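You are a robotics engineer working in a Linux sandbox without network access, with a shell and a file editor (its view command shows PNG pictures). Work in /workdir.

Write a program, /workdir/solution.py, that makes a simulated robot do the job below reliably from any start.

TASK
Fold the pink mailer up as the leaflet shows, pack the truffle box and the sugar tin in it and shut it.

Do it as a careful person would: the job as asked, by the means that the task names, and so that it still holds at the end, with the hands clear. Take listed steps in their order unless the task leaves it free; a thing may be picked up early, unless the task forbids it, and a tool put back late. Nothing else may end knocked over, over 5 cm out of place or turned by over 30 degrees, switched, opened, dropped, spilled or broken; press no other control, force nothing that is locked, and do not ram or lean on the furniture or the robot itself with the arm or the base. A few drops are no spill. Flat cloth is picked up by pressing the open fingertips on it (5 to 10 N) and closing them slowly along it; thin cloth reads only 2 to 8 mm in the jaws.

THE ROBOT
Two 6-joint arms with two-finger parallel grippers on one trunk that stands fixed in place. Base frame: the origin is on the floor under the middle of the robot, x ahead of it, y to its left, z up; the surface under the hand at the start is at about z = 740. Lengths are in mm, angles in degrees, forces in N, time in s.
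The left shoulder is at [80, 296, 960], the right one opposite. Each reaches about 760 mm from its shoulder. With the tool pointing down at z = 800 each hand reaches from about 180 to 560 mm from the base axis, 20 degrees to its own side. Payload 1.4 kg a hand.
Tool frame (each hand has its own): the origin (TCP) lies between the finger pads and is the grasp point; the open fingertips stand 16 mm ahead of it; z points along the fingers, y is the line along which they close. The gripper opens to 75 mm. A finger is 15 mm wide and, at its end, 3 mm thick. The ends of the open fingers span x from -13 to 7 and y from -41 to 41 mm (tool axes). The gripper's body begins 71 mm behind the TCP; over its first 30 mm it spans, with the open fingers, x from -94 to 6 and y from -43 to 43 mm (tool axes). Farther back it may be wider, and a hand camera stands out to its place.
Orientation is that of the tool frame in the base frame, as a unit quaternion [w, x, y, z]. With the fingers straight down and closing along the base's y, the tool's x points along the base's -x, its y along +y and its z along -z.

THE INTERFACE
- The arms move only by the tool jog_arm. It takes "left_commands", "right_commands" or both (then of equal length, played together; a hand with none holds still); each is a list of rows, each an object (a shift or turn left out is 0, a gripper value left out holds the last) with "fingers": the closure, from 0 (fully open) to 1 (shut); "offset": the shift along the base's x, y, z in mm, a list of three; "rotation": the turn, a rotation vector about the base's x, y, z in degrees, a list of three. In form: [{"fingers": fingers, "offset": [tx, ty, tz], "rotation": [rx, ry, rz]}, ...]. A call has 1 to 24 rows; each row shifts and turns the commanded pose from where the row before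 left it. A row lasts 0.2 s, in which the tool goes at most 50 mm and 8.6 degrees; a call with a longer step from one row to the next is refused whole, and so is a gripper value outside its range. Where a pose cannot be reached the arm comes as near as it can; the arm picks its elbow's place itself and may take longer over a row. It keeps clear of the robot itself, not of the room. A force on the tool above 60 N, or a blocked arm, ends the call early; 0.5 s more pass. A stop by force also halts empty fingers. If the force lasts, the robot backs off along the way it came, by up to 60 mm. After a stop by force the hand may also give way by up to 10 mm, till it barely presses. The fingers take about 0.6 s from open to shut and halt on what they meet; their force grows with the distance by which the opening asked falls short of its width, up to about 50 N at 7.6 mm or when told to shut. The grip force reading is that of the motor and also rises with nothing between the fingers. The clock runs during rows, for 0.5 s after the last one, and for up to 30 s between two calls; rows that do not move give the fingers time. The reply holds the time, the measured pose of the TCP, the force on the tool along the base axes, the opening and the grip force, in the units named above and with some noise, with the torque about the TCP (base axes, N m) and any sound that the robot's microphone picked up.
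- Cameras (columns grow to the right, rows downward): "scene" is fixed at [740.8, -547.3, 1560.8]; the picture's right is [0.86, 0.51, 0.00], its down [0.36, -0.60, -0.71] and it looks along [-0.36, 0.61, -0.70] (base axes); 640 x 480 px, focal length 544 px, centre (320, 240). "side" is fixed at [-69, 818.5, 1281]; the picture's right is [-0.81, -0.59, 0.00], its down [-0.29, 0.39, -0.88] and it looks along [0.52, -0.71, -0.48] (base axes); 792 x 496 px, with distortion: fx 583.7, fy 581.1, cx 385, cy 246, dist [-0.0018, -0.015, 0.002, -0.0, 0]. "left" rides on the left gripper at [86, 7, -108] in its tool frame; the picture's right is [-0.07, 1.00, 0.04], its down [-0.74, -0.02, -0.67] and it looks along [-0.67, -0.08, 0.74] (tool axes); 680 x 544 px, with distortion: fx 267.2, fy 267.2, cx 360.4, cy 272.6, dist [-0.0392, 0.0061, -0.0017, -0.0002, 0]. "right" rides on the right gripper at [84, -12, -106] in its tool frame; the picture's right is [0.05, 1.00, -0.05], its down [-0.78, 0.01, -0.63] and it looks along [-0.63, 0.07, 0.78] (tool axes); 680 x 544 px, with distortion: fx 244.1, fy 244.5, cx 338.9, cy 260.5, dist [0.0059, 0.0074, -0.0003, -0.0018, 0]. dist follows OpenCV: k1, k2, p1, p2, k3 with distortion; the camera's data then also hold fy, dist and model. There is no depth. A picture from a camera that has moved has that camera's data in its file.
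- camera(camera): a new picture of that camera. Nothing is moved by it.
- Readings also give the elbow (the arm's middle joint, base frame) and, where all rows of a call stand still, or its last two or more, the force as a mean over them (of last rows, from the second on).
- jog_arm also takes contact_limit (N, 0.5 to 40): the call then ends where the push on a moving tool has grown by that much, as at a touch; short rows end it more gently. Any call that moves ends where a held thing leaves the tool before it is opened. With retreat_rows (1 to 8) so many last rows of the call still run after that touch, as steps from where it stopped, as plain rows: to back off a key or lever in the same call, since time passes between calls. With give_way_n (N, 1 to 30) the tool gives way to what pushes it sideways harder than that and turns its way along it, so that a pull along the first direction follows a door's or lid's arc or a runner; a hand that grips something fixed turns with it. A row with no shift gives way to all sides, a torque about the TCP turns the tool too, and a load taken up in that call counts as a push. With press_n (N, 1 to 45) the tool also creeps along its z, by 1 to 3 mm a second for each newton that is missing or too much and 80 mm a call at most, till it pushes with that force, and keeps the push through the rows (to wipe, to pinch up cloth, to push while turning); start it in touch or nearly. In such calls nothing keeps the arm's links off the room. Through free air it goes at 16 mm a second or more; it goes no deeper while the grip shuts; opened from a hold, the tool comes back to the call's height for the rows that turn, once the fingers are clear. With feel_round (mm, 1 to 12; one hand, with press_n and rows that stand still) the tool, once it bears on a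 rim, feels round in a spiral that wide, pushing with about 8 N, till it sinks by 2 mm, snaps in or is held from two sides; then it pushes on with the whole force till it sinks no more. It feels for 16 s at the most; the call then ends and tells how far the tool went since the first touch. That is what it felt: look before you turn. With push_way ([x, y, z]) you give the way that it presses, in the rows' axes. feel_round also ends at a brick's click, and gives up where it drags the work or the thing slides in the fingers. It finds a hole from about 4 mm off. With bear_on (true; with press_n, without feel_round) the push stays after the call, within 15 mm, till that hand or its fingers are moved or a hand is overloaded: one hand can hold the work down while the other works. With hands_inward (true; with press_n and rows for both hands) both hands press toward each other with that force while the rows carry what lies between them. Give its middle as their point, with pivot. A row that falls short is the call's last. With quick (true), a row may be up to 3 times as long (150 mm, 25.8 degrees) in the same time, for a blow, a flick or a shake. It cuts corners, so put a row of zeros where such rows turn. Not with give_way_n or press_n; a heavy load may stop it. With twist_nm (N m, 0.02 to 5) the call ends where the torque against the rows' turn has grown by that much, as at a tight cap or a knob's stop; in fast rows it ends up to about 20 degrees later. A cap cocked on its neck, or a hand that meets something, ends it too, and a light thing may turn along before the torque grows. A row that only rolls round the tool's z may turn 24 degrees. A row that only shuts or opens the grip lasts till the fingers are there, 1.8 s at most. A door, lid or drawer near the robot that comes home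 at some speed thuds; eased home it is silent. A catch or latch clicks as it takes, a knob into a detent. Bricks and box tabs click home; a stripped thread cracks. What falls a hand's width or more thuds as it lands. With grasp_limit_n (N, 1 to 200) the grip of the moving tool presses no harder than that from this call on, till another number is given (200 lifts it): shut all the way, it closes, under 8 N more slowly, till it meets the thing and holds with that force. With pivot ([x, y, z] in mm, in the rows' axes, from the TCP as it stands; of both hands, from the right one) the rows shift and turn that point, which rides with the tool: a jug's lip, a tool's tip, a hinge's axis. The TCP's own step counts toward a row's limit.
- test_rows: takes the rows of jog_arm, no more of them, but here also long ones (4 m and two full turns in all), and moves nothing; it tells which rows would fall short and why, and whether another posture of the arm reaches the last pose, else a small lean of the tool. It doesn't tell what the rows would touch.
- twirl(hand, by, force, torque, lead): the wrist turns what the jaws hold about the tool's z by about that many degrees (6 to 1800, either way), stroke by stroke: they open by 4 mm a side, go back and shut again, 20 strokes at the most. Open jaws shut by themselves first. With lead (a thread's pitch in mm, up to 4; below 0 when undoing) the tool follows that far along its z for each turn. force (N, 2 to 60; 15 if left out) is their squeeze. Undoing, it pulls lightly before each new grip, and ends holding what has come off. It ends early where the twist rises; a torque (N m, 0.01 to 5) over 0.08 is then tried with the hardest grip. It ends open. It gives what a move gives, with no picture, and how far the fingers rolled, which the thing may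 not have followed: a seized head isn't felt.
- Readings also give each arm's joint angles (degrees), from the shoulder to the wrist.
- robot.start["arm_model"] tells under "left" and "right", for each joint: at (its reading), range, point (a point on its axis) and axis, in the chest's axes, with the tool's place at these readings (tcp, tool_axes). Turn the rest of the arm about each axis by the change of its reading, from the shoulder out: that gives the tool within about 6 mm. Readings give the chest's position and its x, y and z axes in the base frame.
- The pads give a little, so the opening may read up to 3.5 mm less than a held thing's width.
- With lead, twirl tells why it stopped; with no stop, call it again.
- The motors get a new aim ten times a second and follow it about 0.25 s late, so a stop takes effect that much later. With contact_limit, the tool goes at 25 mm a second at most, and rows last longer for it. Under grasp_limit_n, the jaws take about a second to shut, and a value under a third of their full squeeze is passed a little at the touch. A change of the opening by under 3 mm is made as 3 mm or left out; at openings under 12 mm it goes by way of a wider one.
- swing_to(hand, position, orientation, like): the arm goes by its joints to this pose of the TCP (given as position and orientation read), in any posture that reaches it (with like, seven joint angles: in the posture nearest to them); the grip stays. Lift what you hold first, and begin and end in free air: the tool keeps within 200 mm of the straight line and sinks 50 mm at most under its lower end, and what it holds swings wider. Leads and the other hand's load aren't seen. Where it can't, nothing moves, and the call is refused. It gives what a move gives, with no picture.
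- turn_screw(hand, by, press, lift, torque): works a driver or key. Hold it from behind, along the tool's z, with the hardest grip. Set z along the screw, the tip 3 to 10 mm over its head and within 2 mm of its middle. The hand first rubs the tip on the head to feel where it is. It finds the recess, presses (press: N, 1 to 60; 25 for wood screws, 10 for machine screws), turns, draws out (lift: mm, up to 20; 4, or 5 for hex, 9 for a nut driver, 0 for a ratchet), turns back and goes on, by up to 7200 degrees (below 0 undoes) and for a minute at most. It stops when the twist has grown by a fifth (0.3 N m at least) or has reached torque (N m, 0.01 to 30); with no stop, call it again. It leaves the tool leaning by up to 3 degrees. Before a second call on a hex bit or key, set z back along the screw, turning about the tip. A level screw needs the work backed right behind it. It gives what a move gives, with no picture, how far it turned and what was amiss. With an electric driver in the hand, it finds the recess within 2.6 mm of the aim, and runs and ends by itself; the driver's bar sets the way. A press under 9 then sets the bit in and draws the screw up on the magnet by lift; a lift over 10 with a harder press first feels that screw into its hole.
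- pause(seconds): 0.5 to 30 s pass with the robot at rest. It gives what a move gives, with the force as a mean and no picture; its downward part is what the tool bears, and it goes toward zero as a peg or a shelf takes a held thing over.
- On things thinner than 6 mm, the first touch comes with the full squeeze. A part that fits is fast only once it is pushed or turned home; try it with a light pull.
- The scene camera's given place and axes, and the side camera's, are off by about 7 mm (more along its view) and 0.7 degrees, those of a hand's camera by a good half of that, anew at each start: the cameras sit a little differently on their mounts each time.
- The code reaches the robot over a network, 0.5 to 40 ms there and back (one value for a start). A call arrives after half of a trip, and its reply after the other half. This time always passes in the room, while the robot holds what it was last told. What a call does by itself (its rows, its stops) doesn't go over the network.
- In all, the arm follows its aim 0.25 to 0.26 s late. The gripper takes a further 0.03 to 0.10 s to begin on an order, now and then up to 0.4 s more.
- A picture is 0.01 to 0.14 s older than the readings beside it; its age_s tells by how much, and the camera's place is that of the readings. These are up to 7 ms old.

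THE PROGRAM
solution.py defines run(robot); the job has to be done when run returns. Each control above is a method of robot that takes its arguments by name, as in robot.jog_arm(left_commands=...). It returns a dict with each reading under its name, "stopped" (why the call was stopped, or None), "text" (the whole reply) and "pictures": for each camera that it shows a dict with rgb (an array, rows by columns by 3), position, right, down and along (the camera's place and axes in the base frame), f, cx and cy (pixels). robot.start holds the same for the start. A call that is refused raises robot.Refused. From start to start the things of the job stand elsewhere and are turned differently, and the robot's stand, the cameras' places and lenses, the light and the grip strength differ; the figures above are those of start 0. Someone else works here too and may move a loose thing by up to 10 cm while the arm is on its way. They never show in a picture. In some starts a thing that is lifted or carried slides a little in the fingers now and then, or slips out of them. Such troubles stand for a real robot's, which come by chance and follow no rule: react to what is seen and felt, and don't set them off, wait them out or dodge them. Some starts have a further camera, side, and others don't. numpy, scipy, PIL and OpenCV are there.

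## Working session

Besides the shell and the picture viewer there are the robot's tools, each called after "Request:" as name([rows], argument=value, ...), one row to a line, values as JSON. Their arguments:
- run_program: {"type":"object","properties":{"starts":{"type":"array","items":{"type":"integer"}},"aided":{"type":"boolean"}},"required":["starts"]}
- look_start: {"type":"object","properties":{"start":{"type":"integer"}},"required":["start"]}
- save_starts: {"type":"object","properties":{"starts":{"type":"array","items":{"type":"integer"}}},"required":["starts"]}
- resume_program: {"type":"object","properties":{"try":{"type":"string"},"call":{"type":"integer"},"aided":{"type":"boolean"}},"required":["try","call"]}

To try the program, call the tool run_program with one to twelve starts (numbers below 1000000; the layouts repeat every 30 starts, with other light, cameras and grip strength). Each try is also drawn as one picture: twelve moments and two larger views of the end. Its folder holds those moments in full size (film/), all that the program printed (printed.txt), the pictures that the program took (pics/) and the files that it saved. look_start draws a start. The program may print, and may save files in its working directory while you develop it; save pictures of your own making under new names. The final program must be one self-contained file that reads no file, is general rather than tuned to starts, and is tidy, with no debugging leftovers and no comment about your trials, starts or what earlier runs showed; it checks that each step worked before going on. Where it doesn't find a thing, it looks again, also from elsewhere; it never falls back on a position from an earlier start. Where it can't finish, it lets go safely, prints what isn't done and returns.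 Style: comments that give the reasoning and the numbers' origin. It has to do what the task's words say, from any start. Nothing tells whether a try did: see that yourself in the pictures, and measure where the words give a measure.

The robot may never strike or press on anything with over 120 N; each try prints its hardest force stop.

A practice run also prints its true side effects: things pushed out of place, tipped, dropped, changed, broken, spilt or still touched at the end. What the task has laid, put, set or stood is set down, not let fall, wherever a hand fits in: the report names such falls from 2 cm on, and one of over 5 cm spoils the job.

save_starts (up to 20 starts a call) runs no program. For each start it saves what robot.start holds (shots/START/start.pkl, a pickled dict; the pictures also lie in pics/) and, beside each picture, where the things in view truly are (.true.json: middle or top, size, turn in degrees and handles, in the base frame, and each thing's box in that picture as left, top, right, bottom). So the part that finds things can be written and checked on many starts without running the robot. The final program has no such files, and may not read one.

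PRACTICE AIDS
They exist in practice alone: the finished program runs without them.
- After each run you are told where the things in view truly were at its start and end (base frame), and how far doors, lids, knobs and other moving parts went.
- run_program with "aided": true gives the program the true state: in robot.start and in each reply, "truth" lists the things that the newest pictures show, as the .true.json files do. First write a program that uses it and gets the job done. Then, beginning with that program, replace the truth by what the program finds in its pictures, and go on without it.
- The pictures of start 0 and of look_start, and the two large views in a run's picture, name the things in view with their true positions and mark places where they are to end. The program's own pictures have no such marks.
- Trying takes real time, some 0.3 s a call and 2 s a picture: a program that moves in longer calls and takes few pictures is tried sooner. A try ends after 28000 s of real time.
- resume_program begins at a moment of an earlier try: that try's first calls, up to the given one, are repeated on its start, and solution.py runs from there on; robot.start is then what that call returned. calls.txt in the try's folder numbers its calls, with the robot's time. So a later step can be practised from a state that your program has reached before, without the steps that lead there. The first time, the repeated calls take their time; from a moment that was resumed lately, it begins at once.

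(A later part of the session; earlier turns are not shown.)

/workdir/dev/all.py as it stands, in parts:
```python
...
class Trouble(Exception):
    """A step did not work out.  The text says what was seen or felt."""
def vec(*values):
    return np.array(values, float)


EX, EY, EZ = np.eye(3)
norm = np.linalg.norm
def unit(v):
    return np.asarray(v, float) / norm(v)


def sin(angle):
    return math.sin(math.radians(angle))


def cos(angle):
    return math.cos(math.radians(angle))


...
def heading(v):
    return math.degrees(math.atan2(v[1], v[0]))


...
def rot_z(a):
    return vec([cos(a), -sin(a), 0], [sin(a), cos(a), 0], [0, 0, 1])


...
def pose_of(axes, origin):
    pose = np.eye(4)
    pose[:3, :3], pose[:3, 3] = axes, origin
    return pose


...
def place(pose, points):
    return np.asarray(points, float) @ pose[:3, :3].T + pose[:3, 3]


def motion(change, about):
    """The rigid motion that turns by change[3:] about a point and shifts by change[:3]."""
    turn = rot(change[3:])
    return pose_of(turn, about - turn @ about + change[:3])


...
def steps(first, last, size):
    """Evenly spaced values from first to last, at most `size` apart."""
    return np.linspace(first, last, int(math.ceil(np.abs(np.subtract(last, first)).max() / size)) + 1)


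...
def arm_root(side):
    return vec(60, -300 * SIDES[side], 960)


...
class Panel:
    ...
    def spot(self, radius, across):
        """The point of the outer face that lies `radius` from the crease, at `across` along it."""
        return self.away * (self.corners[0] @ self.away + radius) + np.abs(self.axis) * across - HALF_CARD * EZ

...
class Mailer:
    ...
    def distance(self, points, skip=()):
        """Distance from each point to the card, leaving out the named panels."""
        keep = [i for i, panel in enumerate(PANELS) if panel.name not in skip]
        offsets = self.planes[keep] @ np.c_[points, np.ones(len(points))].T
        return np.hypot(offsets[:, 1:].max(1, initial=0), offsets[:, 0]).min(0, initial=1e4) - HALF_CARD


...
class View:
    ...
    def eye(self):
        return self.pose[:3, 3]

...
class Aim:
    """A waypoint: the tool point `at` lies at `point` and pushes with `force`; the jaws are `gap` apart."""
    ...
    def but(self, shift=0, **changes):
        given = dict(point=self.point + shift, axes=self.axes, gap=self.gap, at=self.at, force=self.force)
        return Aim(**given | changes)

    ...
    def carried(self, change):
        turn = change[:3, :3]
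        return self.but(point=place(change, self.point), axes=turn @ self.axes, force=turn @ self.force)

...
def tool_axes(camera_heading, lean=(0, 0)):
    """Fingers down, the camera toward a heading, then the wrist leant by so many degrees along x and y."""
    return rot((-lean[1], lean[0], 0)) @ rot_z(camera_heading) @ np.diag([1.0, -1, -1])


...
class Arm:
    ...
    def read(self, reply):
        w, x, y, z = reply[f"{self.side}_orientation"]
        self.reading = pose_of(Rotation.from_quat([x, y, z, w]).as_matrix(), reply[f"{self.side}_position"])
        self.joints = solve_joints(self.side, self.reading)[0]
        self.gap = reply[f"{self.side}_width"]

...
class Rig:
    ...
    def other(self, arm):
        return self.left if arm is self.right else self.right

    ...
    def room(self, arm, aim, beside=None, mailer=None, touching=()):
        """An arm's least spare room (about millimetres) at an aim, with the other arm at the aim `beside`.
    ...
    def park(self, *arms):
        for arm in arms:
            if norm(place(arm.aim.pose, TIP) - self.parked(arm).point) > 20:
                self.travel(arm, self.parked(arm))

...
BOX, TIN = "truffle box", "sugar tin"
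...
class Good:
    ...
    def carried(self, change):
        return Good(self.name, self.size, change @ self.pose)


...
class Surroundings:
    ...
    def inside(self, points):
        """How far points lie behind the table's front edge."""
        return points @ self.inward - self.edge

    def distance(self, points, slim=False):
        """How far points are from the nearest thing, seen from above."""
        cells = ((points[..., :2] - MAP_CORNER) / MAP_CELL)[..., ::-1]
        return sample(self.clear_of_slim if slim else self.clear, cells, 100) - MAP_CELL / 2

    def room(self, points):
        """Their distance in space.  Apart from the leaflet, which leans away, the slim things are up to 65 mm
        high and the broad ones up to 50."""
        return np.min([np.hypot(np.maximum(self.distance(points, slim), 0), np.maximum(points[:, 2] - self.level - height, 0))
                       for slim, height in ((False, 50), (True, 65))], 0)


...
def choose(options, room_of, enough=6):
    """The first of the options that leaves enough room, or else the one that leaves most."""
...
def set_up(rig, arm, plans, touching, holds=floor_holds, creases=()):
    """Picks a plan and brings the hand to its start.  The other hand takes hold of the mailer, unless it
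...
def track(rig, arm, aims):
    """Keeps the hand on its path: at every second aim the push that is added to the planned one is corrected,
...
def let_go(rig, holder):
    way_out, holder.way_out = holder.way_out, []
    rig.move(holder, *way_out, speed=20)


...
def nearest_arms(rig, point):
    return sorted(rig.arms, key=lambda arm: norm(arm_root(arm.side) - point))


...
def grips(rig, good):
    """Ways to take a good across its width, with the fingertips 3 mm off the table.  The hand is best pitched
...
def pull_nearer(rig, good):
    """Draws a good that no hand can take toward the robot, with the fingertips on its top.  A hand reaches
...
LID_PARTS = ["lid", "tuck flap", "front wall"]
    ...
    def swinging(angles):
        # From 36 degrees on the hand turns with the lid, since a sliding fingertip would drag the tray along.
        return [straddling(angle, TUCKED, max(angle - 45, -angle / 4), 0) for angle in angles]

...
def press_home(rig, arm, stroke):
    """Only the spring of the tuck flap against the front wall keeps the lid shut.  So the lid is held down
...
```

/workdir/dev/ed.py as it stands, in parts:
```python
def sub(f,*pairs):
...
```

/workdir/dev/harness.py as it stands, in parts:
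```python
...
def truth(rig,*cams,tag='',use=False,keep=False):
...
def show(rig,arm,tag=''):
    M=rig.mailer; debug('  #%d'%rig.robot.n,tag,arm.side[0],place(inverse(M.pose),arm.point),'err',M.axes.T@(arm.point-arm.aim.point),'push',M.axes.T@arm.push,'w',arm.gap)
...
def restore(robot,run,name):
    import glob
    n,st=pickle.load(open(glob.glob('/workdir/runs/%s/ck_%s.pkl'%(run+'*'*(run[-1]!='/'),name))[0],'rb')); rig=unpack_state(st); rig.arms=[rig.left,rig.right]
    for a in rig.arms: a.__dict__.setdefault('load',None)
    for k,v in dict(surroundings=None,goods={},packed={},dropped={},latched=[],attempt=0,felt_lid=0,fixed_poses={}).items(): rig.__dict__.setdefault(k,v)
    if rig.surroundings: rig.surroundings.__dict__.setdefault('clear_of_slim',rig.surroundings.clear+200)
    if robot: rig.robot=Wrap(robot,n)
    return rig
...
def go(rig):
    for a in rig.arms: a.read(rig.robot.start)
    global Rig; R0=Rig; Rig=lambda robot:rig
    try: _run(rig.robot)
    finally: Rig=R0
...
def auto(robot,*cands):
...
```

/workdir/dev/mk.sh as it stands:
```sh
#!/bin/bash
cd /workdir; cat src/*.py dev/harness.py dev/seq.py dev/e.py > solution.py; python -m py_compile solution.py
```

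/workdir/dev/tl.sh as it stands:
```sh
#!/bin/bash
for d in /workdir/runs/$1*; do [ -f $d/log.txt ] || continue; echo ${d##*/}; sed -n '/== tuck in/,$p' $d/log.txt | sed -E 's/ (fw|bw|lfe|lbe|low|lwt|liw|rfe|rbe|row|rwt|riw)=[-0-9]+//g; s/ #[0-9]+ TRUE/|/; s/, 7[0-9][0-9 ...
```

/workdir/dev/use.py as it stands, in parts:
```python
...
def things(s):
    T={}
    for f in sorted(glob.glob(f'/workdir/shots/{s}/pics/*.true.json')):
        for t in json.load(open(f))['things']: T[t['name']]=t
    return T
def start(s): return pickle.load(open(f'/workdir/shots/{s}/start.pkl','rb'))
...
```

```bash
cd /workdir/dev; cat > t.py <<'E'
exec(open('use.py').read())
for s in range(30):
    try: T=things(s)
    except Exception as e: print(s,e); continue
    print(s,*[(T[k]['centre'][:2],T[k]['yaw']) if k in T else None for k in (BOX,TIN)])
E
python t.py; grep -h "^moved" ../runs/1[12]*/log.txt ../runs/13*/log.txt | sort | uniq | head -30;  grep -H "None None" ../runs/1*/log.txt | head -30
```

```text
0 ([396.0, 504.0], -9.0) ([481.0, -221.0], 160.0)
1 ([504.0, 359.0], 179.0) ([428.0, -298.0], -97.0)
2 ([478.0, 496.0], -2.0) ([639.0, -12.0], 31.0)
3 ([474.0, 414.0], -176.0) ([438.0, -318.0], -164.0)
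4 ([288.0, 256.0], -140.0) ([386.0, -351.0], -141.0)
5 ([437.0, 260.0], -16.0) ([369.0, -367.0], 86.0)
6 ([341.0, 320.0], 141.0) ([535.0, -316.0], 58.0)
7 ([646.0, 117.0], -171.0) ([593.0, -299.0], -90.0)
8 ([577.0, 418.0], 91.0) ([398.0, -199.0], 113.0)
9 ([463.0, 534.0], -143.0) ([576.0, -143.0], 86.0)
10 ([535.0, 441.0], -115.0) ([396.0, -201.0], -57.0)
11 ([642.0, 374.0], 49.0) ([501.0, -196.0], -176.0)
12 ([331.0, 350.0], -98.0) ([456.0, -245.0], -103.0)
13 ([496.0, 504.0], 157.0) ([649.0, -118.0], -13.0)
14 ([415.0, 395.0], -93.0) ([663.0, -290.0], -116.0)
15 ([711.0, 404.0], 108.0) ([470.0, -187.0], 55.0)
16 ([251.0, 486.0], -108.0) ([471.0, -263.0], 155.0)
17 ([401.0, 232.0], 136.0) ([613.0, -315.0], -106.0)
18 ([445.0, 438.0], -24.0) ([534.0, -250.0], -46.0)
19 ([491.0, 223.0], 176.0) ([465.0, -319.0], 62.0)
20 ([340.0, 366.0], 65.0) ([387.0, -306.0], 56.0)
21 ([544.0, 301.0], 23.0) ([346.0, -356.0], 160.0)
22 ([605.0, 130.0], -99.0) ([360.0, -307.0], 114.0)
23 ([449.0, 401.0], -12.0) ([456.0, -296.0], -23.0)
24 ([333.0, 479.0], 171.0) ([567.0, -209.0], -154.0)
25 ([552.0, 294.0], -79.0) ([380.0, -268.0], -132.0)
26 ([465.0, 480.0], -118.0) ([625.0, -194.0], -128.0)
27 ([471.0, 417.0], -113.0) ([490.0, -221.0], 97.0)
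28 ([559.0, 214.0], -7.0) ([484.0, -395.0], -111.0)
29 ([597.0, 484.0], 159.0) ([633.0, -92.0], -68.0)
moved sugar tin [625.9 -196.4 746.6] [687.3 -180.7 747. ]
../runs/111_start8/log.txt:truffle box [567.3 437.2 761.9] None None
../runs/111_start8/log.txt:truffle box [567. 431.1 762.1] None None
../runs/111_start8/log.txt:truffle box [566.8 431.4 762.1] None None
../runs/111_start8/log.txt:truffle box [567. 430.8 762.1] None None
../runs/111_start8/log.txt:truffle box [567. 430.8 762.1] None None
../runs/111_start8/log.txt:truffle box [566.9 431.2 762.1] None None
../runs/111_start8/log.txt:truffle box [567. 431.1 762.1] None None
../runs/111_start8/log.txt:truffle box [567. 431.1 762.1] None None
../runs/111_start8/log.txt:truffle box [566.8 431.1 762.1] None None
../runs/111_start8/log.txt:truffle box [566.9 431.2 762.1] None None
../runs/111_start8/log.txt:truffle box [566.7 431.5 762.1] None None
../runs/111_start8/log.txt:truffle box [567. 431.1 762.1] None None
../runs/111_start8/log.txt:truffle box [566.8 431.1 762.1] None None
../runs/111_start8/log.txt:truffle box [566.6 431.5 762.1] None None
../runs/111_start8/log.txt:truffle box [567. 430.8 762.1] None None
../runs/111_start8/log.txt:truffle box [566.6 431.5 762.1] None None
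../runs/111_start8/log.txt:truffle box [566.9 431.2 762.1] None None
../runs/111_start8/log.txt:truffle box [566.9 431.2 762.1] None None
../runs/111_start8/log.txt:truffle box [566.9 431.2 762.1] None None
../runs/111_start8/log.txt:truffle box [567. 431.1 762.1] None None
../runs/111_start8/log.txt:truffle box [566.5 431.6 762.1] None None
../runs/111_start8/log.txt:truffle box [566.9 431.2 762.1] None None
../runs/111_start8/log.txt:truffle box [567. 430.8 762.1] None None
../runs/111_start8/log.txt:truffle box [566.7 431.5 762.1] None None
../runs/111_start8/log.txt:truffle box [567. 431.2 762.1] None None
../runs/111_start8/log.txt:truffle box [567. 431.1 762.1] None None
../runs/111_start8/log.txt:truffle box [566.8 431.1 762.1] None None
../runs/111_start8/log.txt:truffle box [566.7 431.5 762.1] None None
../runs/111_start8/log.txt:truffle box [566.6 431.2 762.1] None None
../runs/111_start8/log.txt:truffle box [566.5 431.4 762.1] None None
```

```bash
cd /workdir; for r in 108_start2 112_start2 114_start15 122_start75; do echo "-- $r"; grep -n -B2 -A6 "pull_nearer" runs/$r/log.txt | cut -c1-150 | head -16; done
```

```text
-- 108_start2
4- room -52 pick_up
5-TROUBLE the hands find no room run do_job settle set_aside pick_up choose
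6: room 5 pull_nearer
7-sugar tin [586.1 -72. 752.1] [590.1 -70.4 751.9] [50.2 50.2 18.2]
8- #67 r [290.7 103.6 9.4] err [-0.1 -1.6 -1.6] push [-0. 0. 0.3] w 74.9
9-width 48.8
10-load [1. -1. 8.5] [0.1 -0. 8.5] 0.0174017556227163
11-#77 look lr 0.95 [419.4 187.8] -76.2
12-#84 look lr 0.96 [420.8 5.5] -91.3
-- 112_start2
4- room -52 pick_up
5-TROUBLE the hands find no room run do_job settle set_aside pick_up choose
6: room 5 pull_nearer
7-sugar tin [586.1 -71.7 751.8] [592.2 -69.7 751.6] [50.1 50.1 18.1]
8- #67 r [290.8 107.5 10.6] err [-0. -0. -0.4] push [0.1 -0.6 0.7] w 74.9
9-width 48.8
10-load [1. -1.1 8. ] [0.9 -0.5 8.3] 0.014420466699642693
11-#78 look lr 0.95 [419.1 187.9] -76.2
12-#85 look lr 0.96 [420.3 4.8] -90.6
-- 114_start15
152- room -80 pick_up
153-TROUBLE the hands find no room run do_job act pack pick_up choose
154: room 6 pull_nearer
155-truffle box [615.5 393.5 755.1] [621.4 390.3 755. ] [109.3 47.9 22.9]
156- #400 l [-390.1 184.7 16.7] err [-0.8 -0.8 -1.1] push [-0.1 0. 0.3] w 72.4
157-width 52.6
158- room 2 set_up
159- ('4', '2 l fw f(-4,-48); 4 r rwt f(5,14); 6 r riw f(5,14)') [89. -22.] [-8.2 -0. -5.7]
160-#409 look lr 0.65 [445.2 -3.2] -88.6
-- 122_start75
166- room -83 pick_up
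167-TROUBLE the hands find no room run do_job act pack pick_up choose
168: room -1 pull_nearer
169- travel: none 33.06180762056164 -0.777565849990765
170:TROUBLE no free way for the left arm act pack pick_up pull_nearer bring travel
171- #409 TRUE [447, -5, 743] -88 lfe=90 lbe=90 low=90 lwt=93 liw=86 llw=1 rfe=90 rbe=90 row=90 rwt=92 riw=87 rlw=1
172-#421 look lr [445.3 -5.1] -88.6
173-== pack the truffle box 1
174- #422 TRUE [447, -5, 743] -88 fw=89 lfe=90 lbe=90 low=90 lwt=93 liw=86 llw=1 rfe=90 rwt=92 riw=87 rlw=1
```

```bash
cd /workdir/dev; cat ed.py; cat > p.py <<'E'
from ed import sub
sub('j1','''    """Draws a good that no hand can take toward the robot, with the fingertips on its top.  A hand reaches
    farthest when it leans well back with its camera to the side."""
    arm = nearest_arms(rig, good.middle)[0]
    homeward = unit((arm_root(arm.side) - good.middle) * (1, 1, 0))
    touches = [Aim(place(good.pose, good.size[2] * EZ), tool_axes(heading(homeward) + turn, lean * homeward), 0, force=-3.5 * EZ)
               for lean in (28, 40, 52, 62) for turn in (0, 50, -50, 90, -90)]
    ways = [90 * rot_z(turn) @ homeward for turn in (0, 25, -25, 50, -50, 80, -80)]
''','''    """Draws a good that no hand can take toward a handier place, with the fingertips on its top.  A hand reaches
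    farthest when it leans well back with its camera to the side."""
    arm = nearest_arms(rig, good.middle)[0]
    homeward, onward = (unit((point - good.middle) * (1, 1, 0)) for point in (arm_root(arm.side), handy_place(arm)))
    touches = [Aim(place(good.pose, good.size[2] * EZ), tool_axes(heading(homeward) + turn, lean * way), 0, force=-3.5 * EZ)
               for way in (homeward, onward, EX) for lean in (28, 40, 52, 62) for turn in (0, 50, -50, 90, -90)]
    ways = [length * rot_z(turn) @ onward for length in (90, 50) for turn in (0, 25, -25, 50, -50, 75, -75)]
''',
('''def seek(rig, name, near):''','''def handy_place(arm):
    """The middle of where an arm can take things every way round, beside the mailer."""
    return vec(430, -330 * arm.sign, 0)


def seek(rig, name, near):'''),
('''key=lambda spot: norm(spot[:2] - (430, -330 * arm.sign)))''','''key=lambda spot: norm(spot - handy_place(arm)))'''))
E
python p.py
cat > t.py <<'E'
exec(open('use.py').read())
import sys
rng=np.random.default_rng(int(sys.argv[1]))
debug=lambda *a:0
explain=lambda *a:0
Trouble.__init__=_Tr
runs={}
for f in sorted(glob.glob('/workdir/runs/1[23]*/ck_cls.pkl')):
    r=f.split('/')[-2]; m=re.search(r'start(\d+)',r)
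    if m: runs[int(m[1])%30]=r
for s,r in sorted(runs.items())[int(sys.argv[1])%2::2]:
    rig=restore(None,r+'/','cls'); rig.bring=lambda g:0; rig.move=lambda *a,**k:0
    G=dict(rig.goods); out=[]
    for name in G:
        n=0
        while n<5:
            rig.goods=dict(G); a=rng.uniform(0,360); d=rng.uniform(40,100)*(n>0)
            g=G[name].carried(motion(np.r_[d*cos(a),d*sin(a),0,0,0,0],G[name].middle))
            if n and (rig.surroundings.distance(g.corners).min()<8 or rig.surroundings.inside(g.corners).min()<10 or rig.mailer.distance(g.corners).min()<10): continue
            n+=1; rig.goods[name]=g; p0=g.middle[:2].round()
            for k in range(5):
                g=rig.goods[name]
                try: choose(grips(rig,g), lambda way: (rig.room(way[0], way[1].but(up * EZ), touching=[name]) for up in (0, 50))); out.append(str(k)); break
                except Trouble:
                    try: pull_nearer(rig,g)
                    except Trouble: out.append('X%s%s'%(name[0],p0)); break
            else: out.append('L%s%s'%(name[0],p0))
    print(s,*out,flush=True)
E
(timeout 550 python t.py 0 > o1.txt 2>&1 &) ; timeout 550 python t.py 1 > o2.txt 2>&1; sleep 5; cat o1.txt o2.txt
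```

```text
def sub(f,*pairs):
    import glob
    f=glob.glob('/workdir/src/%s*'%f)[0] if '/' not in f else f; s=open(f).read()
    for a,b in zip(pairs[::2],pairs[1::2]):
        if isinstance(a,tuple):
            i=s.index(a[0]); j=s.index(a[1],i) if a[1] else len(s); s=s[:i]+b+s[j:]
        else:
            assert s.count(a)==1,(s.count(a),a); s=s.replace(a,b)
    open(f,'w').write(s)
0 0 0 0 0 0 0 0 0 0 0
2 0 0 0 0 0 0 0 0 0 0
4 0 0 0 0 0 0 0 0 0 0
6 0 0 0 0 0 0 0 0 0 0
8 0 1 0 0 0 0 0 0 0 0
10 0 0 0 0 0 0 0 0 0 0
12 0 0 0 0 0 0 0 0 0 0
14 0 0 0 0 0 0 0 0 0 1
16 0 0 0 0 0 0 0 0 0 0
18 0 0 0 0 0 0 0 0 0 0
20 0 0 0 0 0 0 0 0 0 0
22 0 0 0 0 0 0 0 0 0 0
24 0 0 0 0 1 0 0 0 0 0
26 0 0 0 0 0 0 0 0 0 0
28 0 0 0 0 1 0 0 0 0 0
1 0 0 0 0 0 0 0 0 0 0
3 0 0 0 0 0 0 0 0 0 0
5 0 0 0 0 0 0 0 0 0 0
7 0 0 0 0 0 0 0 0 0 0
9 0 0 0 0 0 0 0 0 0 0
11 0 0 0 0 0 0 0 0 0 0
13 0 0 0 0 0 0 0 0 0 0
15 1 1 2 2 1 0 0 0 0 0
17 0 0 0 0 0 0 0 0 0 0
19 0 0 0 0 0 0 0 0 0 0
21 0 0 0 0 0 0 0 0 0 0
23 0 0 0 0 0 0 0 0 0 0
25 0 0 0 0 0 0 0 0 0 0
27 0 0 0 0 0 0 0 0 0 0
29 0 0 0 0 0 0 0 0 0 0Traceback (most recent call last):
  File "/workdir/dev/p.py", line 2, in <module>
    sub('j1','''    """Draws a good that no hand can take toward the robot, with the fingertips on its top.  A hand reaches
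    ~~~^^^^^^^^^^^^^^^^^^^^^^^^^^^^^^^^^^^^^^^^^^^^^^^^^^^^^^^^^^^^^^^^^^^^^^^^^^^^^^^^^^^^^^^^^^^^^^^^^^^^^^^^^^^^^^^^^^^^
        farthest when it leans well back with its camera to the side."""
        ^^^^^^^^^^^^^^^^^^^^^^^^^^^^^^^^^^^^^^^^^^^^^^^^^^^^^^^^^^^^^^^^
    ...<18 lines>...
    def seek(rig, name, near):'''),
    ^^^^^^^^^^^^^^^^^^^^^^^^^^^^^^^
    ('''key=lambda spot: norm(spot[:2] - (430, -330 * arm.sign)))''','''key=lambda spot: norm(spot - handy_place(arm)))'''))
    ^^^^^^^^^^^^^^^^^^^^^^^^^^^^^^^^^^^^^^^^^^^^^^^^^^^^^^^^^^^^^^^^^^^^^^^^^^^^^^^^^^^^^^^^^^^^^^^^^^^^^^^^^^^^^^^^^^^^^^^^
  File "/workdir/dev/ed.py", line 6, in sub
    i=s.index(a[0]); j=s.index(a[1],i) if a[1] else len(s); s=s[:i]+b+s[j:]
                       ~~~~~~~^^^^^^^^
ValueError: substring not found
```

```bash
cd /workdir/dev; python - <<'E'
s=open('p.py').read()
s=s.replace("""('''def seek(rig, name, near):''',""","""'''def seek(rig, name, near):''',""").replace("""def seek(rig, name, near):'''),
('''key""","""def seek(rig, name, near):''',
'''key""").replace("""handy_place(arm)))'''))""","""handy_place(arm)))''')""")
exec(s)
E
cat > t1.py <<'E'
exec(open('use.py').read())
VERBOSE=True
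rig=restore(None,'133_start16/','cls'); rig.bring=lambda g:0; rig.move=lambda arm,*a,**k:print(a[1].point,a[1].axes[:,2]*10,a[1].axes[:,0]*10,a[2].point)
g=rig.goods[BOX]; g=rig.goods[BOX]=g.carried(pose_of(np.eye(3),(195-g.middle[0],0,0)))
for k in range(4):
    g=rig.goods[BOX]; t=time.time()
    try: choose(grips(rig,g), lambda way: (rig.room(way[0], way[1].but(up * EZ), touching=[BOX]) for up in (0, 50))); print('ok',g.middle); break
    except Trouble: pull_nearer(rig,g); print(time.time()-t)
E
python t1.py; (timeout 550 python t.py 0 > o1.txt 2>&1 &) ; timeout 550 python t.py 1 > o2.txt 2>&1; sleep 5; cat o1.txt o2.txt | grep -v "0 0 0 0 0 0 0 0 0 0$"
```

```text
 room -8 <module>
TROUBLE the hands find no room <module> choose
[195.  487.6 760.7] [-3.9  2.6 -8.8] [-5.8 -8.1  0.2] [269.7 437.5 760.7]
0.23039007186889648
ok [269.7 437.5 750.3]
8 0 1 0 0 0 0 0 0 0 0
14 0 0 0 0 0 0 0 0 0 1
24 0 0 0 0 1 0 0 0 0 0
28 0 0 0 0 1 0 0 0 0 0
15 1 1 2 2 1 0 0 0 0 0
```

```bash
cd /workdir; for d in src_bak_113 src_118 src_122; do echo "-- $d"; sed -n '/^def tuck_in/,/^def press_lid/p' $d/k_lid.py | head -24; done; grep -n "tuck flap\|lid wing" src/b_mailer.py; grep -n -A8 "^def crease_torque" src/*.py; for r in runs/133_*; do echo -n "$r "; grep -A1 "^ftf" $r/cks.txt | tr '\n' ' '; echo; done; for r in 133_start48 133_start28 133_start62; do dev/tl.sh $r | sed -n '11,21p' | cut -c1-130; echo; done
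```

```text
-- src_bak_113
def tuck_in(rig, arm):
    """The other hand holds the tray at a front corner, where the wing comes last, until the push goes straight down."""
    plan = lid_plan(rig, arm, closing_strokes, itertools.chain.from_iterable)
    aims = set_up(rig, arm, [lambda mailer: plan(mailer)[0]], LID_PARTS, partial(rim_holds, rows=(-38,), gap=22))
    folding, swinging, pressing = plan(rig.mailer)
    extra = track(rig, arm, aims, np.zeros(3))
    rig.mailer = folding[-1][1]
    let_go(rig, rig.other(arm))
    rig.park(rig.other(arm))
    track(rig, arm, [aim for aim, _ in swinging], extra)
    press_home(rig, arm, pressing)


def press_lid(rig, arm):
-- src_118
def tuck_in(rig, arm):
    """The other hand holds the tray at a front corner, where the wing comes last, until the push goes straight down."""
    plan = lid_plan(rig, arm, closing_strokes, itertools.chain.from_iterable)
    aims = set_up(rig, arm, [lambda mailer: plan(mailer)[0]], LID_PARTS, partial(rim_holds, rows=(-38,), gap=22))
    folding, swinging, pressing = plan(rig.mailer)
    extra = track(rig, arm, aims, np.zeros(3))
    rig.mailer = folding[-1][1]
    let_go(rig, rig.other(arm))
    rig.park(rig.other(arm))
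    track(rig, arm, [aim for aim, _ in swinging], extra)
    press_home(rig, arm, pressing, 1)


def press_lid(rig, arm):
-- src_122
def tuck_in(rig, arm):
    """The other hand holds the tray at a front corner, where the wing comes last, until the push goes straight down."""
    plan = lid_plan(rig, arm, closing_strokes, itertools.chain.from_iterable)
    aims = set_up(rig, arm, [lambda mailer: plan(mailer)[0]], LID_PARTS, partial(rim_holds, rows=(-38,), gap=22))
    folding, swinging, pressing = plan(rig.mailer)
    extra = track(rig, arm, aims, np.zeros(3))
    rig.mailer = folding[-1][1]
    let_go(rig, rig.other(arm))
    rig.park(rig.other(arm))
    track(rig, arm, [aim for aim, _ in swinging], extra)
    press_home(rig, arm, pressing, 1)


def press_lid(rig, arm):
51:              Panel("tuck flap", "lid", tuck, "fc--c--c")]
59:            Panel(f"{side} lid wing", "lid", wing, "fcccccc", (sign, 1))]
src/i_flaps.py:9:def crease_torque(mailer, name, angle):
src/i_flaps.py-10-    """About what it takes (N mm) to bend a crease to this angle, as felt by the arm.  A crease is springy
src/i_flaps.py-11-    up to where it was bent before, a fresh one for 8 degrees, and it softens as it is bent farther."""
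src/i_flaps.py-12-    rest = max(mailer.angles[name], 0)
src/i_flaps.py-13-    strength = PANEL[name].crease_length * np.interp(angle, (45, 110), (1.8, 1.0)) * (0.6 if "inner" in name else 1)
src/i_flaps.py-14-    return strength * np.clip((angle - rest) / ((30 if "inner" in name else 8) + 0.85 * rest), 0, 1)
src/i_flaps.py-15-
src/i_flaps.py-16-
src/i_flaps.py-17-def side_angles(side, outer, top, inner):
runs/133_start16 
runs/133_start26 ftf 527 1013 til 575 1094 
runs/133_start28 ftf 506 977 til 555 1056 
runs/133_start29 ftf 524 993 til 572 1070 
runs/133_start48 ftf 524 971 til 574 1050 
runs/133_start50 ftf 518 983 til 567 1063 
runs/133_start53 ftf 550 1016 til 599 1096 
runs/133_start54 ftf 545 1034 til 593 1112 
runs/133_start62 ftf 537 1026 til 586 1104 
runs/133_start72 ftf 567 1074 til 616 1154 
 #541 r [7.9 19.1 170. ] err [-2.1 6.6 9.1] push [-1. -0.5 -5.8] w 42.7 | [418, -2] -93 l=-2 tf=110 llw=100 rlw=99
 #543 r [7.4 -12. 150.5] err [-2.6 -9.8 -1.6] push [-0.1 -1.1 -4.8] w 42.7 | [418, -2] -93 l=18 tf=113 llw=100 rlw=99
 #545 r [7.8 -17. 143.2] err [-2.2 -1.9 2.1] push [-0.1 -0.7 -5.8] w 46.2 | [418, -2] -93 l=21 tf=115 llw=100 rlw=99
 #547 r [8.8 -24.5 133. ] err [-1.2 1.7 5. ] push [-0.7 -0.9 -7.8] w 55.4 | [418, -2] -93 l=25 tf=115 llw=100 rlw=99
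 #549 r [9.7 -33. 122.9] err [-0.3 -2.2 2. ] push [-0.6 -0.9 -9. ] w 60.3 | [419, -2] -92 l=37 tf=113 llw=100 rlw=99
 #554 r [8.5 -41. 105.1] err [-1.5 -3. -1.3] push [0.3 -0.8 -4. ] w 60.5 | [419, -2] -92 l=47 tf=115 llw=100 rlw=99
 #556 r [11.2 -43.8 88.4] err [1.2 -0.9 -2.6] push [0.4 0.2 -3.7] w 60.3 | [420, -3] -92 l=56 tf=115 llw=100 rlw=99
 #558 r [12.7 -44.4 73.5] err [2.7 1. -1.5] push [0. 0.8 -3.1] w 60.1 | [425, -5] -91 l=64 tf=112 llw=100 rlw=99
stopped in row 1 (right hand): the held thing left the tool; the commanded pose is now the measured one [-0.6, -0.7, 0.0] [-1.0, -
 #561 r [12. -41.1 67.8] err [2. 4.5 0.9] push [-0.3 0.9 -3.1] w 60.1 | [434, -4] -91 l=67 tf=105 llw=100 rlw=99
 #563 r [14.8 -5.5 66. ] err [4.8 -6.5 -1.7] push [-2. 2.2 -7.9] w 74.8 | [416, -7] -92 l=92 tf=88 llw=100 rlw=99

 #523 r [39.3 17. 163.3] err [-0.7 3.1 1.7] push [-0.5 0.3 -3.4] w 42.8 | [426, -4] -92 tf=115 llw=102 rlw=100
 #525 r [39. -9.9 153. ] err [-1. -8.7 0.2] push [-0. -0.7 -3.8] w 42.5 | [426, -4] -92 l=17 tf=109 llw=102 rlw=100
 #527 r [38.8 -16. 144. ] err [-1.2 -1.4 2.5] push [-0.3 -0.3 -4.9] w 47.5 | [426, -4] -92 l=20 tf=113 llw=102 rlw=100
 #529 r [38.8 -27.5 128.5] err [-1.2 -1.5 0.2] push [-0.3 -0.1 -5.3] w 55.1 | [426, -4] -92 l=29 tf=115 llw=102 rlw=100
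 #531 r [40. -31.2 121.7] err [-0. -0.3 0.8] push [-0.3 -0.4 -6.1] w 60.1 | [426, -4] -92 l=33 tf=115 llw=102 rlw=100
 #536 r [38.9 -39.9 108.7] err [-1.1 -1.9 2.2] push [-0.4 -0.2 -5.9] w 60.5 | [426, -4] -92 l=42 tf=114 llw=102 rlw=100
 #538 r [40.4 -43.9 92.4] err [0.4 -1. 1.4] push [-1. 1.1 -6.5] w 60.5 | [426, -4] -92 l=51 tf=114 llw=102 rlw=100
 #540 r [40.3 -41.8 73.6] err [0.3 3.5 -1.4] push [-0.3 0.7 -4.3] w 60.5 | [433, -4] -92 l=63 tf=113 llw=102 rlw=100
 #542 r [39.5 -42.4 66. ] err [-0.5 3.2 -0.9] push [0.6 -0.1 -2.6] w 60.5 | [433, -4] -92 l=68 tf=112 llw=102 rlw=100
 #544 r [43.9 -5.5 66.2] err [3.9 -6.5 -1.5] push [-1.4 2.2 -6.9] w 74.9 | [419, -9] -94 l=92 tf=88 llw=102 rlw=100
 #547 r [40.2 -7.5 65.5] err [0.2 -8.5 -2.2] push [-0.9 2.6 -18.8] w 74.9 | [419, -9] -94 l=92 tf=88 llw=102 rlw=100

 #554 r [7.5 3.5 159.9] err [-2.5 -8.2 -0.6] push [1. 0.1 -2.8] w 42.8 | [415, 1] -90 l=8 tf=115 llw=101 rlw=102
 #556 r [8.2 -7.7 153.2] err [-1.8 -5.1 1.4] push [0.8 -0.7 -3.9] w 42.8 | [415, 1] -90 l=14 tf=115 llw=101 rlw=102
 #558 r [8.7 -15.3 146.4] err [-1.3 0.1 5.6] push [0.4 -0.6 -5.8] w 46.5 | [415, 1] -90 l=19 tf=115 llw=101 rlw=102
 #560 r [9.7 -25.5 133.2] err [-0.3 0.8 5.3] push [0. -0.9 -7.2] w 55.7 | [415, 1] -90 l=26 tf=115 llw=101 rlw=102
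 #562 r [9.3 -31.8 124.7] err [-0.7 -1. 3.9] push [0.1 -1.1 -7.9] w 60.6 | [415, 1] -90 l=32 tf=115 llw=101 rlw=102
 #566 r [7.6 -39. 110.6] err [-2.4 -1. 4.1] push [-0.4 -0.9 -5.2] w 60.4 | [417, 2] -90 l=42 tf=115 llw=101 rlw=102
stopped in row 2 (right hand): the held thing left the tool; the commanded pose is now the measured one [0.4, 0.5, -0.5] [0.6, -0.
 #569 r [6.9 -37.2 89. ] err [-3.1 5.7 -2. ] push [0.2 -0.3 -5.7] w 59.9 | [431, 4] -90 l=60 tf=106 llw=100 rlw=102
 #571 r [12.1 -39.6 70.2] err [2.1 5.8 -4.8] push [1.1 -0.6 -2.6] w 59.7 | [433, -2] -90 l=72 tf=103 llw=100 rlw=102
 #573 r [11.4 -40.9 69. ] err [1.4 4.7 2. ] push [-0.7 1.1 -5.4] w 59.7 | [433, -2] -90 l=69 tf=104 llw=100 rlw=102
 #575 r [8.8 3.7 67.9] err [-1.2 2.7 0.2] push [-1. 1.2 -7.2] w 74.7 | [423, 2] -90 l=92 tf=88 llw=100 rlw=102
```

```bash
cd /workdir/dev; sed -n 30,62p ../src/b_mailer.py; cat > p.py <<'E'
from ed import sub
sub('k_','''    held = np.clip(first / 0.58, 36, 62)
''','',
'''             *swinging(steps(upright, held, 5)[1:])],
            swinging(steps(held, 67, 5)[1:]),
''','''             *swinging(steps(upright, 67, 5)[1:])],
''',
('    aims = set_up(rig, arm, [lambda mailer: plan(mailer)[0]]','def press_lid'),'''    aims = set_up(rig, arm, [lambda mailer: plan(mailer)[0]], LID_PARTS, partial(rim_holds, rows=(-33,), gap=32, force=25))
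    closing, pressing = plan(rig.mailer)
    track(rig, arm, aims)
    rig.mailer = closing[-1][1]
    let_go(rig, rig.other(arm))
    rig.park(rig.other(arm))
    show(rig, arm); truth(rig, arm.side)
    press_home(rig, arm, pressing)


''')
sub('h_','rows=(-22, -30), gap=44):','rows=(-22, -30), gap=44, force=18):','(7, 0, 16), -18 * EZ)','(7, 0, 16), -force * EZ)')
E
python p.py; cat > e.py <<'E'
def main(robot):
    global UNTIL; UNTIL='til'; go(auto(robot,'133:ftf'))
E
./mk.sh
```

```text
    def beyond(self, points):
        """How far points of the flat blank lie outside this panel's outline."""
        return (points @ self.outward.T - self.limits).max(-1)


def cut_panels():
    def strip(half_width, near, far):
        return [(-half_width, near), (half_width, near), (half_width, far), (-half_width, far)]

    def side_strip(near, far, near_half, far_half):
        return [(near, -near_half), (near, near_half), (far, far_half), (far, -far_half)]

    ear = [(EAR_X, 124), (EAR_X, 61.5), (143, 61.5), (EAR_END, 66), (EAR_END, 108), (121, 122)]
    wing = [(WING_X, 234), (WING_X, 127), (100, 133), (115, 144), (130, 160.5), (WING_END, 177.5), (WING_END, 213)]
    tuck = [(-78, TUCK_Y), (78, TUCK_Y), (78, 281), (72, 295), (56, TUCK_END),
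            (-56, TUCK_END), (-72, 295), (-78, 281)]
    panels = [Panel("base", None, strip(OUTER_X, -WALL_Y, WALL_Y), "ffff"),
              Panel("front wall", "base", strip(EAR_X, -WALL_Y, -125.5), "ffcf"),
              Panel("back wall", "base", strip(EAR_X, WALL_Y, LID_Y), "ffff"),
              Panel("lid", "back wall", strip(WING_X, LID_Y, TUCK_Y), "ffff"),
              Panel("tuck flap", "lid", tuck, "fc--c--c")]
    for side, sign in SIDES.items():
        panels += [
            Panel(f"{side} front ear", "front wall", ear, "fc-ccc", (sign, -1)),
            Panel(f"{side} back ear", "back wall", ear, "fc-ccc", (sign, 1)),
            Panel(f"{side} outer wall", "base", side_strip(OUTER_X, TOP_X, 60.4, 60.4), "fcfc", (sign, 1)),
            Panel(f"{side} wall top", f"{side} outer wall", side_strip(TOP_X, INNER_X, 58, 56), "f-f-", (sign, 1)),
            Panel(f"{side} inner wall", f"{side} wall top", side_strip(INNER_X, INNER_END, 56, 53), "fccc", (sign, 1)),
            Panel(f"{side} lid wing", "lid", wing, "fcccccc", (sign, 1))]
    return panels
```

Request:
resume_program(try="133_start53", call=550, aided=true)

```text
start 53: the program ran to its end; ended at 1105 s after 48 calls; force stops 0; side effects: none; picture: runs/134_start53/film.png
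truly, at the start (base frame, mm): pink mailer middle [366.0, 98.0, 741.0], turned -75.0 degrees; truffle box middle [449.0, 401.0, 750.0], turned -12.0 degrees; pink mailer inside top [370.0, 99.0, 743.0], turned -75.0 degrees; sugar tin middle [456.0, -296.0, 750.0], turned -23.0 degrees; battery middle [319.0, -474.0, 754.0], turned -102.0 degrees; white globe middle [441.0, -438.0, 764.0], turned -3.0 degrees; battery middle [281.0, -466.0, 754.0], turned -102.0 degrees; battery rest middle [300.0, -470.0, 747.0], turned -102.0 degrees; white globe middle [444.0, -381.0, 764.0], turned -3.0 degrees; white globe middle [499.0, -442.0, 764.0], turned -3.0 degrees; pink mailer left outer wall middle [332.0, 220.0, 741.0], turned to -0.0 degrees (shut 90.0, open 0.0); pink mailer left wall top middle [323.0, 256.0, 741.0], turned to -0.0 degrees (shut 90.0, open 0.0); globe holder middle [472.0, -411.0, 745.0], turned -93.0 degrees; pink mailer left back ear middle [423.0, 234.0, 741.0], turned to 0.0 degrees (shut 90.0, open 0.0); white globe middle [502.0, -384.0, 764.0], turned -3.0 degrees; pink mailer left front ear middle [247.0, 186.0, 741.0], turned to -0.0 degrees (shut 90.0, open 0.0)
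truly, at the end (base frame, mm): pink mailer middle [400.0, 8.0, 741.0], turned -96.0 degrees; truffle box middle [434.0, 7.0, 753.0], turned -96.0 degrees; pink mailer inside top [404.0, 8.0, 743.0], turned -96.0 degrees; sugar tin middle [382.0, -10.0, 753.0], turned -6.0 degrees; pink mailer left wall top middle [410.0, 98.0, 808.0], turned to 94.4 degrees (shut 90.0, open 0.0); pink mailer right wall top middle [390.0, -81.0, 808.0], turned to 93.8 degrees (shut 90.0, open 0.0); pink mailer left front ear middle [377.0, 102.0, 774.0], turned to 89.5 degrees (shut 90.0, open 0.0); pink mailer left lid wing middle [409.0, 85.0, 782.0], turned to 101.8 degrees (shut 90.0, open 0.0); pink mailer lid middle [400.0, 8.0, 807.0], turned to 90.5 degrees (shut 90.0, open 0.0); pink mailer left outer wall middle [410.0, 101.0, 775.0], turned to 89.6 degrees (shut 90.0, open 0.0); pink mailer left inner wall middle [409.0, 94.0, 775.0], turned to 85.0 degrees (shut 90.0, open 0.0); pink mailer front wall middle [341.0, 15.0, 774.0], turned to 89.3 degrees (shut 90.0, open 0.0); pink mailer tuck flap middle [344.0, 15.0, 775.0], turned to 89.1 degrees (shut 90.0, open 0.0); pink mailer right lid wing middle [392.0, -70.0, 782.0], turned to 98.1 degrees (shut 90.0, open 0.0); pink mailer right front ear middle [357.0, -78.0, 774.0], turned to 89.5 degrees (shut 90.0, open 0.0); pink mailer right outer wall middle [390.0, -85.0, 775.0], turned to 89.6 degrees (shut 90.0, open 0.0)
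truly, parts that move: pink mailer left outer wall turns from 90 (shut) to 0 (open) degrees: -0 at the start, -0 to 90.4 on the way, 89.6 at the end; pink mailer left wall top turns from 90 (shut) to 0 (open) degrees: -0 at the start, -0 to 95 on the way, 94.4 at the end; pink mailer left back ear turns from 90 (shut) to 0 (open) degrees: 0 at the start, 0 to 148.6 on the way, 89.5 at the end; pink mailer left front ear turns from 90 (shut) to 0 (open) degrees: -0 at the start, -71.4 to 149.4 on the way, 89.5 at the end; pink mailer left inner wall turns from 90 (shut) to 0 (open) degrees: -0 at the start, -0 to 121.6 on the way, 85 at the end; pink mailer back wall turns from 90 (shut) to 0 (open) degrees: -0 at the start, -0.5 to 91.1 on the way, 91.1 at the end; pink mailer front wall turns from 90 (shut) to 0 (open) degrees: 0 at the start, 0 to 159.1 on the way, 89.3 at the end; pink mailer right outer wall turns from 90 (shut) to 0 (open) degrees: -0 at the start, -0.2 to 90.4 on the way, 89.6 at the end
```

Request:
resume_program(try="133_start62", call=537, aided=true)

```text
start 62: the program ran to its end; ended at 1111 s after 48 calls; force stops 0; side effects: none; picture: runs/135_start62/film.png
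truly, at the start (base frame, mm): pink mailer middle [419.0, 180.0, 744.0], turned -77.0 degrees; truffle box middle [478.0, 496.0, 753.0], turned -2.0 degrees; pink mailer inside top [423.0, 181.0, 745.0], turned -77.0 degrees; sugar tin middle [639.0, -12.0, 752.0], turned 31.0 degrees; battery middle [407.0, -342.0, 757.0], turned -131.0 degrees; battery middle [437.0, -368.0, 757.0], turned -131.0 degrees; copper post middle [315.0, 537.0, 773.0], turned 53.0 degrees; battery rest middle [422.0, -355.0, 750.0], turned -131.0 degrees; copper post middle [307.0, 606.0, 773.0], turned 22.0 degrees; white globe middle [515.0, -338.0, 767.0], turned -54.0 degrees; copper post middle [304.0, 693.0, 773.0], turned 24.0 degrees; white globe middle [549.0, -386.0, 767.0], turned -54.0 degrees; white globe middle [562.0, -304.0, 767.0], turned -54.0 degrees; globe holder middle [556.0, -345.0, 748.0], turned -144.0 degrees; pink mailer left inner wall middle [376.0, 375.0, 744.0], turned to -0.0 degrees (shut 90.0, open 0.0); copper post middle [290.0, 792.0, 773.0], turned -53.0 degrees
truly, at the end (base frame, mm): pink mailer middle [401.0, 1.0, 744.0], turned -90.0 degrees; truffle box middle [436.0, 6.0, 756.0], turned -90.0 degrees; pink mailer inside top [405.0, 1.0, 745.0], turned -90.0 degrees; sugar tin middle [387.0, -13.0, 755.0], turned 27.0 degrees; pink mailer left wall top middle [402.0, 91.0, 811.0], turned to 93.6 degrees (shut 90.0, open 0.0); pink mailer right wall top middle [401.0, -89.0, 811.0], turned to 93.5 degrees (shut 90.0, open 0.0); pink mailer left front ear middle [369.0, 91.0, 777.0], turned to 89.5 degrees (shut 90.0, open 0.0); pink mailer left lid wing middle [403.0, 78.0, 785.0], turned to 100.4 degrees (shut 90.0, open 0.0); pink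 mailer lid middle [402.0, 1.0, 810.0], turned to 90.8 degrees (shut 90.0, open 0.0); pink mailer left outer wall middle [402.0, 94.0, 778.0], turned to 89.6 degrees (shut 90.0, open 0.0); pink mailer left inner wall middle [402.0, 87.0, 778.0], turned to 85.7 degrees (shut 90.0, open 0.0); pink mailer right lid wing middle [402.0, -76.0, 785.0], turned to 101.5 degrees (shut 90.0, open 0.0); pink mailer tuck flap middle [345.0, 1.0, 779.0], turned to 88.7 degrees (shut 90.0, open 0.0); pink mailer front wall middle [342.0, 1.0, 777.0], turned to 89.2 degrees (shut 90.0, open 0.0); pink mailer right front ear middle [368.0, -89.0, 777.0], turned to 89.5 degrees (shut 90.0, open 0.0); pink mailer left back ear middle [434.0, 91.0, 776.0], turned to 89.5 degrees (shut 90.0, open 0.0)
truly, parts that move: pink mailer left inner wall turns from 90 (shut) to 0 (open) degrees: -0 at the start, -0 to 126.1 on the way, 85.7 at the end; pink mailer left wall top turns from 90 (shut) to 0 (open) degrees: -0 at the start, -0 to 95 on the way, 93.6 at the end; pink mailer left outer wall turns from 90 (shut) to 0 (open) degrees: -0 at the start, -0 to 90.4 on the way, 89.6 at the end; pink mailer left front ear turns from 90 (shut) to 0 (open) degrees: -0 at the start, -77.3 to 149.9 on the way, 89.5 at the end; pink mailer left back ear turns from 90 (shut) to 0 (open) degrees: 0 at the start, 0 to 155.9 on the way, 89.5 at the end; pink mailer front wall turns from 90 (shut) to 0 (open) degrees: 0 at the start, 0 to 160.9 on the way, 89.2 at the end; pink mailer back wall turns from 90 (shut) to 0 (open) degrees: -0 at the start, -0.8 to 91.1 on the way, 90.3 at the end; pink mailer right front ear turns from 90 (shut) to 0 (open) degrees: -0 at the start, -77.3 to 149.3 on the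 way, 89.5 at the end
```

```bash
cd /workdir; for r in $(ls runs | tail -2); do dev/tl.sh $r | cut -c1-130; done
```

```text
134_start53
== tuck in the lid 0
 room 1 set_up
 ('above', '1 l l f(-1,14); 1 l llw f(-1,14)') [-88. -33.] [8.2 0. -5.7]
#555 look rl [413.2 -1.9] -90.9
 #556 near l [-88.6 -33.4 76.3] err [-0.6 -0.4 -0.9] push [0.4 0.3 -0.1] w 30.5
 #557 hold l [-87.1 -32.9 68.8] err [0.3 -0.3 -1.2] push [-0.4 -0.2 -2.8] w 30.5
 #558 hold l [-85.6 -34.7 70.1] err [1.8 -2.1 0.1] push [-1.2 -0.8 -24.6] w 30.4
 #559 r [38.9 33. 205.7] err [-1.1 -0.3 0.3] push [0.3 -0.2 0.6] w 53.0 | [412, 2] -91 l=-8 tf=68 llw=102 rlw=98
 #561 r [38.6 24.9 186.5] err [-1.4 -1.7 -0.4] push [0.9 -0.4 -0.7] w 56.0 | [412, 2] -91 l=-8 tf=94 llw=102 rlw=98
 #563 r [39.2 31.2 170.4] err [-0.8 2.9 3.2] push [0.4 0.7 -3.3] w 53.1 | [412, 2] -91 l=-8 tf=115 llw=102 rlw=98
 #565 r [38.9 31.1 170.2] err [-1.1 2.7 3. ] push [0.7 0.3 -3.6] w 53.1 | [412, 2] -91 l=-8 tf=115 llw=102 rlw=98
 #567 r [37.7 7.9 163. ] err [-2.3 -3.9 2.4] push [0.8 -0.3 -3.9] w 42.3 | [412, 2] -91 l=5 tf=115 llw=102 rlw=98
 #569 r [38. -11.6 151.5] err [-2. -8.4 0.2] push [1.2 -1. -3.8] w 42.6 | [412, 2] -91 l=17 tf=115 llw=102 rlw=98
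 #571 r [39.3 -17.2 145.9] err [-0.7 -0.6 6.4] push [0.8 -0.9 -6.3] w 46.4 | [412, 2] -91 l=19 tf=115 llw=102 rlw=98
 #573 r [39.9 -30.3 131. ] err [-0.1 -2.5 5.3] push [0.5 -0.9 -7.9] w 55.4 | [412, 2] -91 l=30 tf=115 llw=102 rlw=98
 #575 r [40.7 -39.3 112.3] err [0.7 -2.9 2.1] push [0.2 -0.6 -8.2] w 61.2 | [412, 2] -91 l=41 tf=115 llw=102 rlw=98
 #577 r [40.6 -43.8 95.5] err [0.6 -1.5 2.1] push [-0. 0.2 -8.4] w 61.2 | [412, 2] -91 l=52 tf=115 llw=102 rlw=98
 #579 r [40.8 -45.5 76.8] err [0.8 -0.2 0.9] push [-0.2 0.9 -7.7] w 61.1 | [412, 2] -90 l=62 tf=115 llw=104 rlw=98
stopped in row 1 (right hand): the held thing left the tool; the commanded pose is now the measured one [1.0, 2.1, 0.8] [-1.0, 0.7
 #582 r [37.9 -42.1 70.6] err [-2.1 3.5 3.6] push [-0.3 1.3 -8. ] w 59.9 | [424, 2] -90 l=66 tf=108 llw=106 rlw=98
 #585 r [38.3 -42.2 68.8] err [-1.7 3.4 1.8] push [-0. 1. -7.1] w 59.9 | [425, 2] -90 l=68 tf=106 llw=102 rlw=98
 #587 r [38.9 -10.8 72.2] err [-1.1 -11.8 4.5] push [-1.6 3.6 -11.3] w 74.6 | [391, 0] -96 l=88 tf=91 llw=102 rlw=98
 #590 r [42.4 -14.5 66.5] err [2.4 -15.4 -1.2] push [-1.1 1.7 -22.8] w 74.6 | [391, 0] -97 l=90 tf=89 llw=102 rlw=98
#597 look lr [400. 8.7] -96.6 l=92(+2) tf=84(-5)
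felt 0.90 92.0 | [400, 8] -96 l=90 tf=89 llw=102 rlw=98
135_start62
== tuck in the lid 0
 room 1 set_up
 ('above', '1 l llw f(-1,14); 1 l l f(-1,14)') [-88. -33.] [8.2 0. -5.7]
#542 look rl [415.3 -1.6] -89.6
 #543 near l [-88.6 -32.5 76.4] err [-0.6 0.5 -0.8] push [-0.1 -0.2 0.5] w 29.6
 #544 hold l [-87.1 -32.2 69.3] err [0.2 1.3 -0.7] push [-0.4 -0.3 -2.5] w 29.6
 #545 hold l [-83.7 -35. 67.7] err [3.7 -1.5 -2.3] push [-2.4 -0.6 -23.4] w 29.6
 #546 r [8.8 32.5 205.9] err [-1.2 0.5 0.3] push [0.3 -0.2 0.6] w 53.0 | [415, 2] -90 l=-6 tf=66 llw=101 rlw=102
 #548 r [8.6 24.2 186.8] err [-1.4 -0.9 0.1] push [0.6 -0.3 -1. ] w 56.0 | [415, 2] -90 l=-5 tf=90 llw=101 rlw=102
 #550 r [9.4 30. 170.2] err [-0.6 2.8 3.4] push [0.2 0.8 -3.1] w 53.0 | [415, 2] -90 l=-6 tf=115 llw=101 rlw=102
 #552 r [9.3 29.9 170.3] err [-0.7 2.8 3.4] push [0.3 0.4 -3.4] w 53.0 | [415, 2] -90 l=-6 tf=115 llw=101 rlw=102
 #554 r [7.7 0.9 158.2] err [-2.3 -10. -1.9] push [1. 0.2 -3.1] w 42.6 | [415, 2] -90 l=11 tf=115 llw=101 rlw=102
 #556 r [8.3 -7.3 153.4] err [-1.7 -3.3 2.6] push [0.7 -0.6 -4.3] w 42.8 | [415, 2] -90 l=14 tf=115 llw=101 rlw=102
 #558 r [8.3 -16.7 145.8] err [-1.7 0.4 6.8] push [0.3 -0.6 -6. ] w 46.7 | [415, 2] -90 l=19 tf=115 llw=101 rlw=102
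 #560 r [9.5 -32.6 124.4] err [-0.5 -4.6 -0.8] push [1.2 -0.5 -5.6] w 57.2 | [415, 2] -90 l=37 tf=115 llw=101 rlw=102
 #562 r [9.8 -39.8 108.9] err [-0.2 -3.2 -0.9] push [1.2 0.2 -5.9] w 61.2 | [415, 2] -90 l=45 tf=115 llw=101 rlw=102
 #564 r [9.5 -44.4 91.6] err [-0.5 -2. -1.6] push [1.4 1.3 -5.4] w 61.0 | [415, 2] -90 l=56 tf=115 llw=103 rlw=102
 #566 r [9.5 -45.6 74.8] err [-0.5 -0.3 -1. ] push [1.2 2.4 -5.1] w 60.8 | [415, 2] -90 l=66 tf=115 llw=108 rlw=102
 #568 r [9.2 -45.6 68. ] err [-0.8 0. 1. ] push [0.5 3.5 -6.3] w 61.0 | [415, 2] -90 l=68 tf=115 llw=108 rlw=102
stopped in row 9 (right hand): the held thing left the tool; the commanded pose is now the measured one [-0.3, -0.3, 0.1] [-1.0, 0
 #572 r [19.4 -28.7 68.2] err [9.4 17. 1.3] push [-0.3 1.4 -6.2] w 59.9 | [443, -7] -87 l=68 tf=105 llw=100 rlw=102
 #574 r [11.4 -0.1 69.1] err [1.4 -1.1 1.4] push [-2.3 2.6 -9.9] w 74.7 | [399, -2] -90 l=92 tf=88 llw=100 rlw=102
 #577 r [12.3 -0.7 66.8] err [2.3 -1.6 -0.9] push [-1.2 0.5 -20.7] w 74.7 | [399, -2] -90 l=92 tf=88 llw=100 rlw=102
#584 look lr [399.8 0.7] -90.3 l=91(+1) tf=90(+1)
felt 0.89 91.5 | [401, 1] -90 l=91 tf=89 llw=100 rlw=102
```

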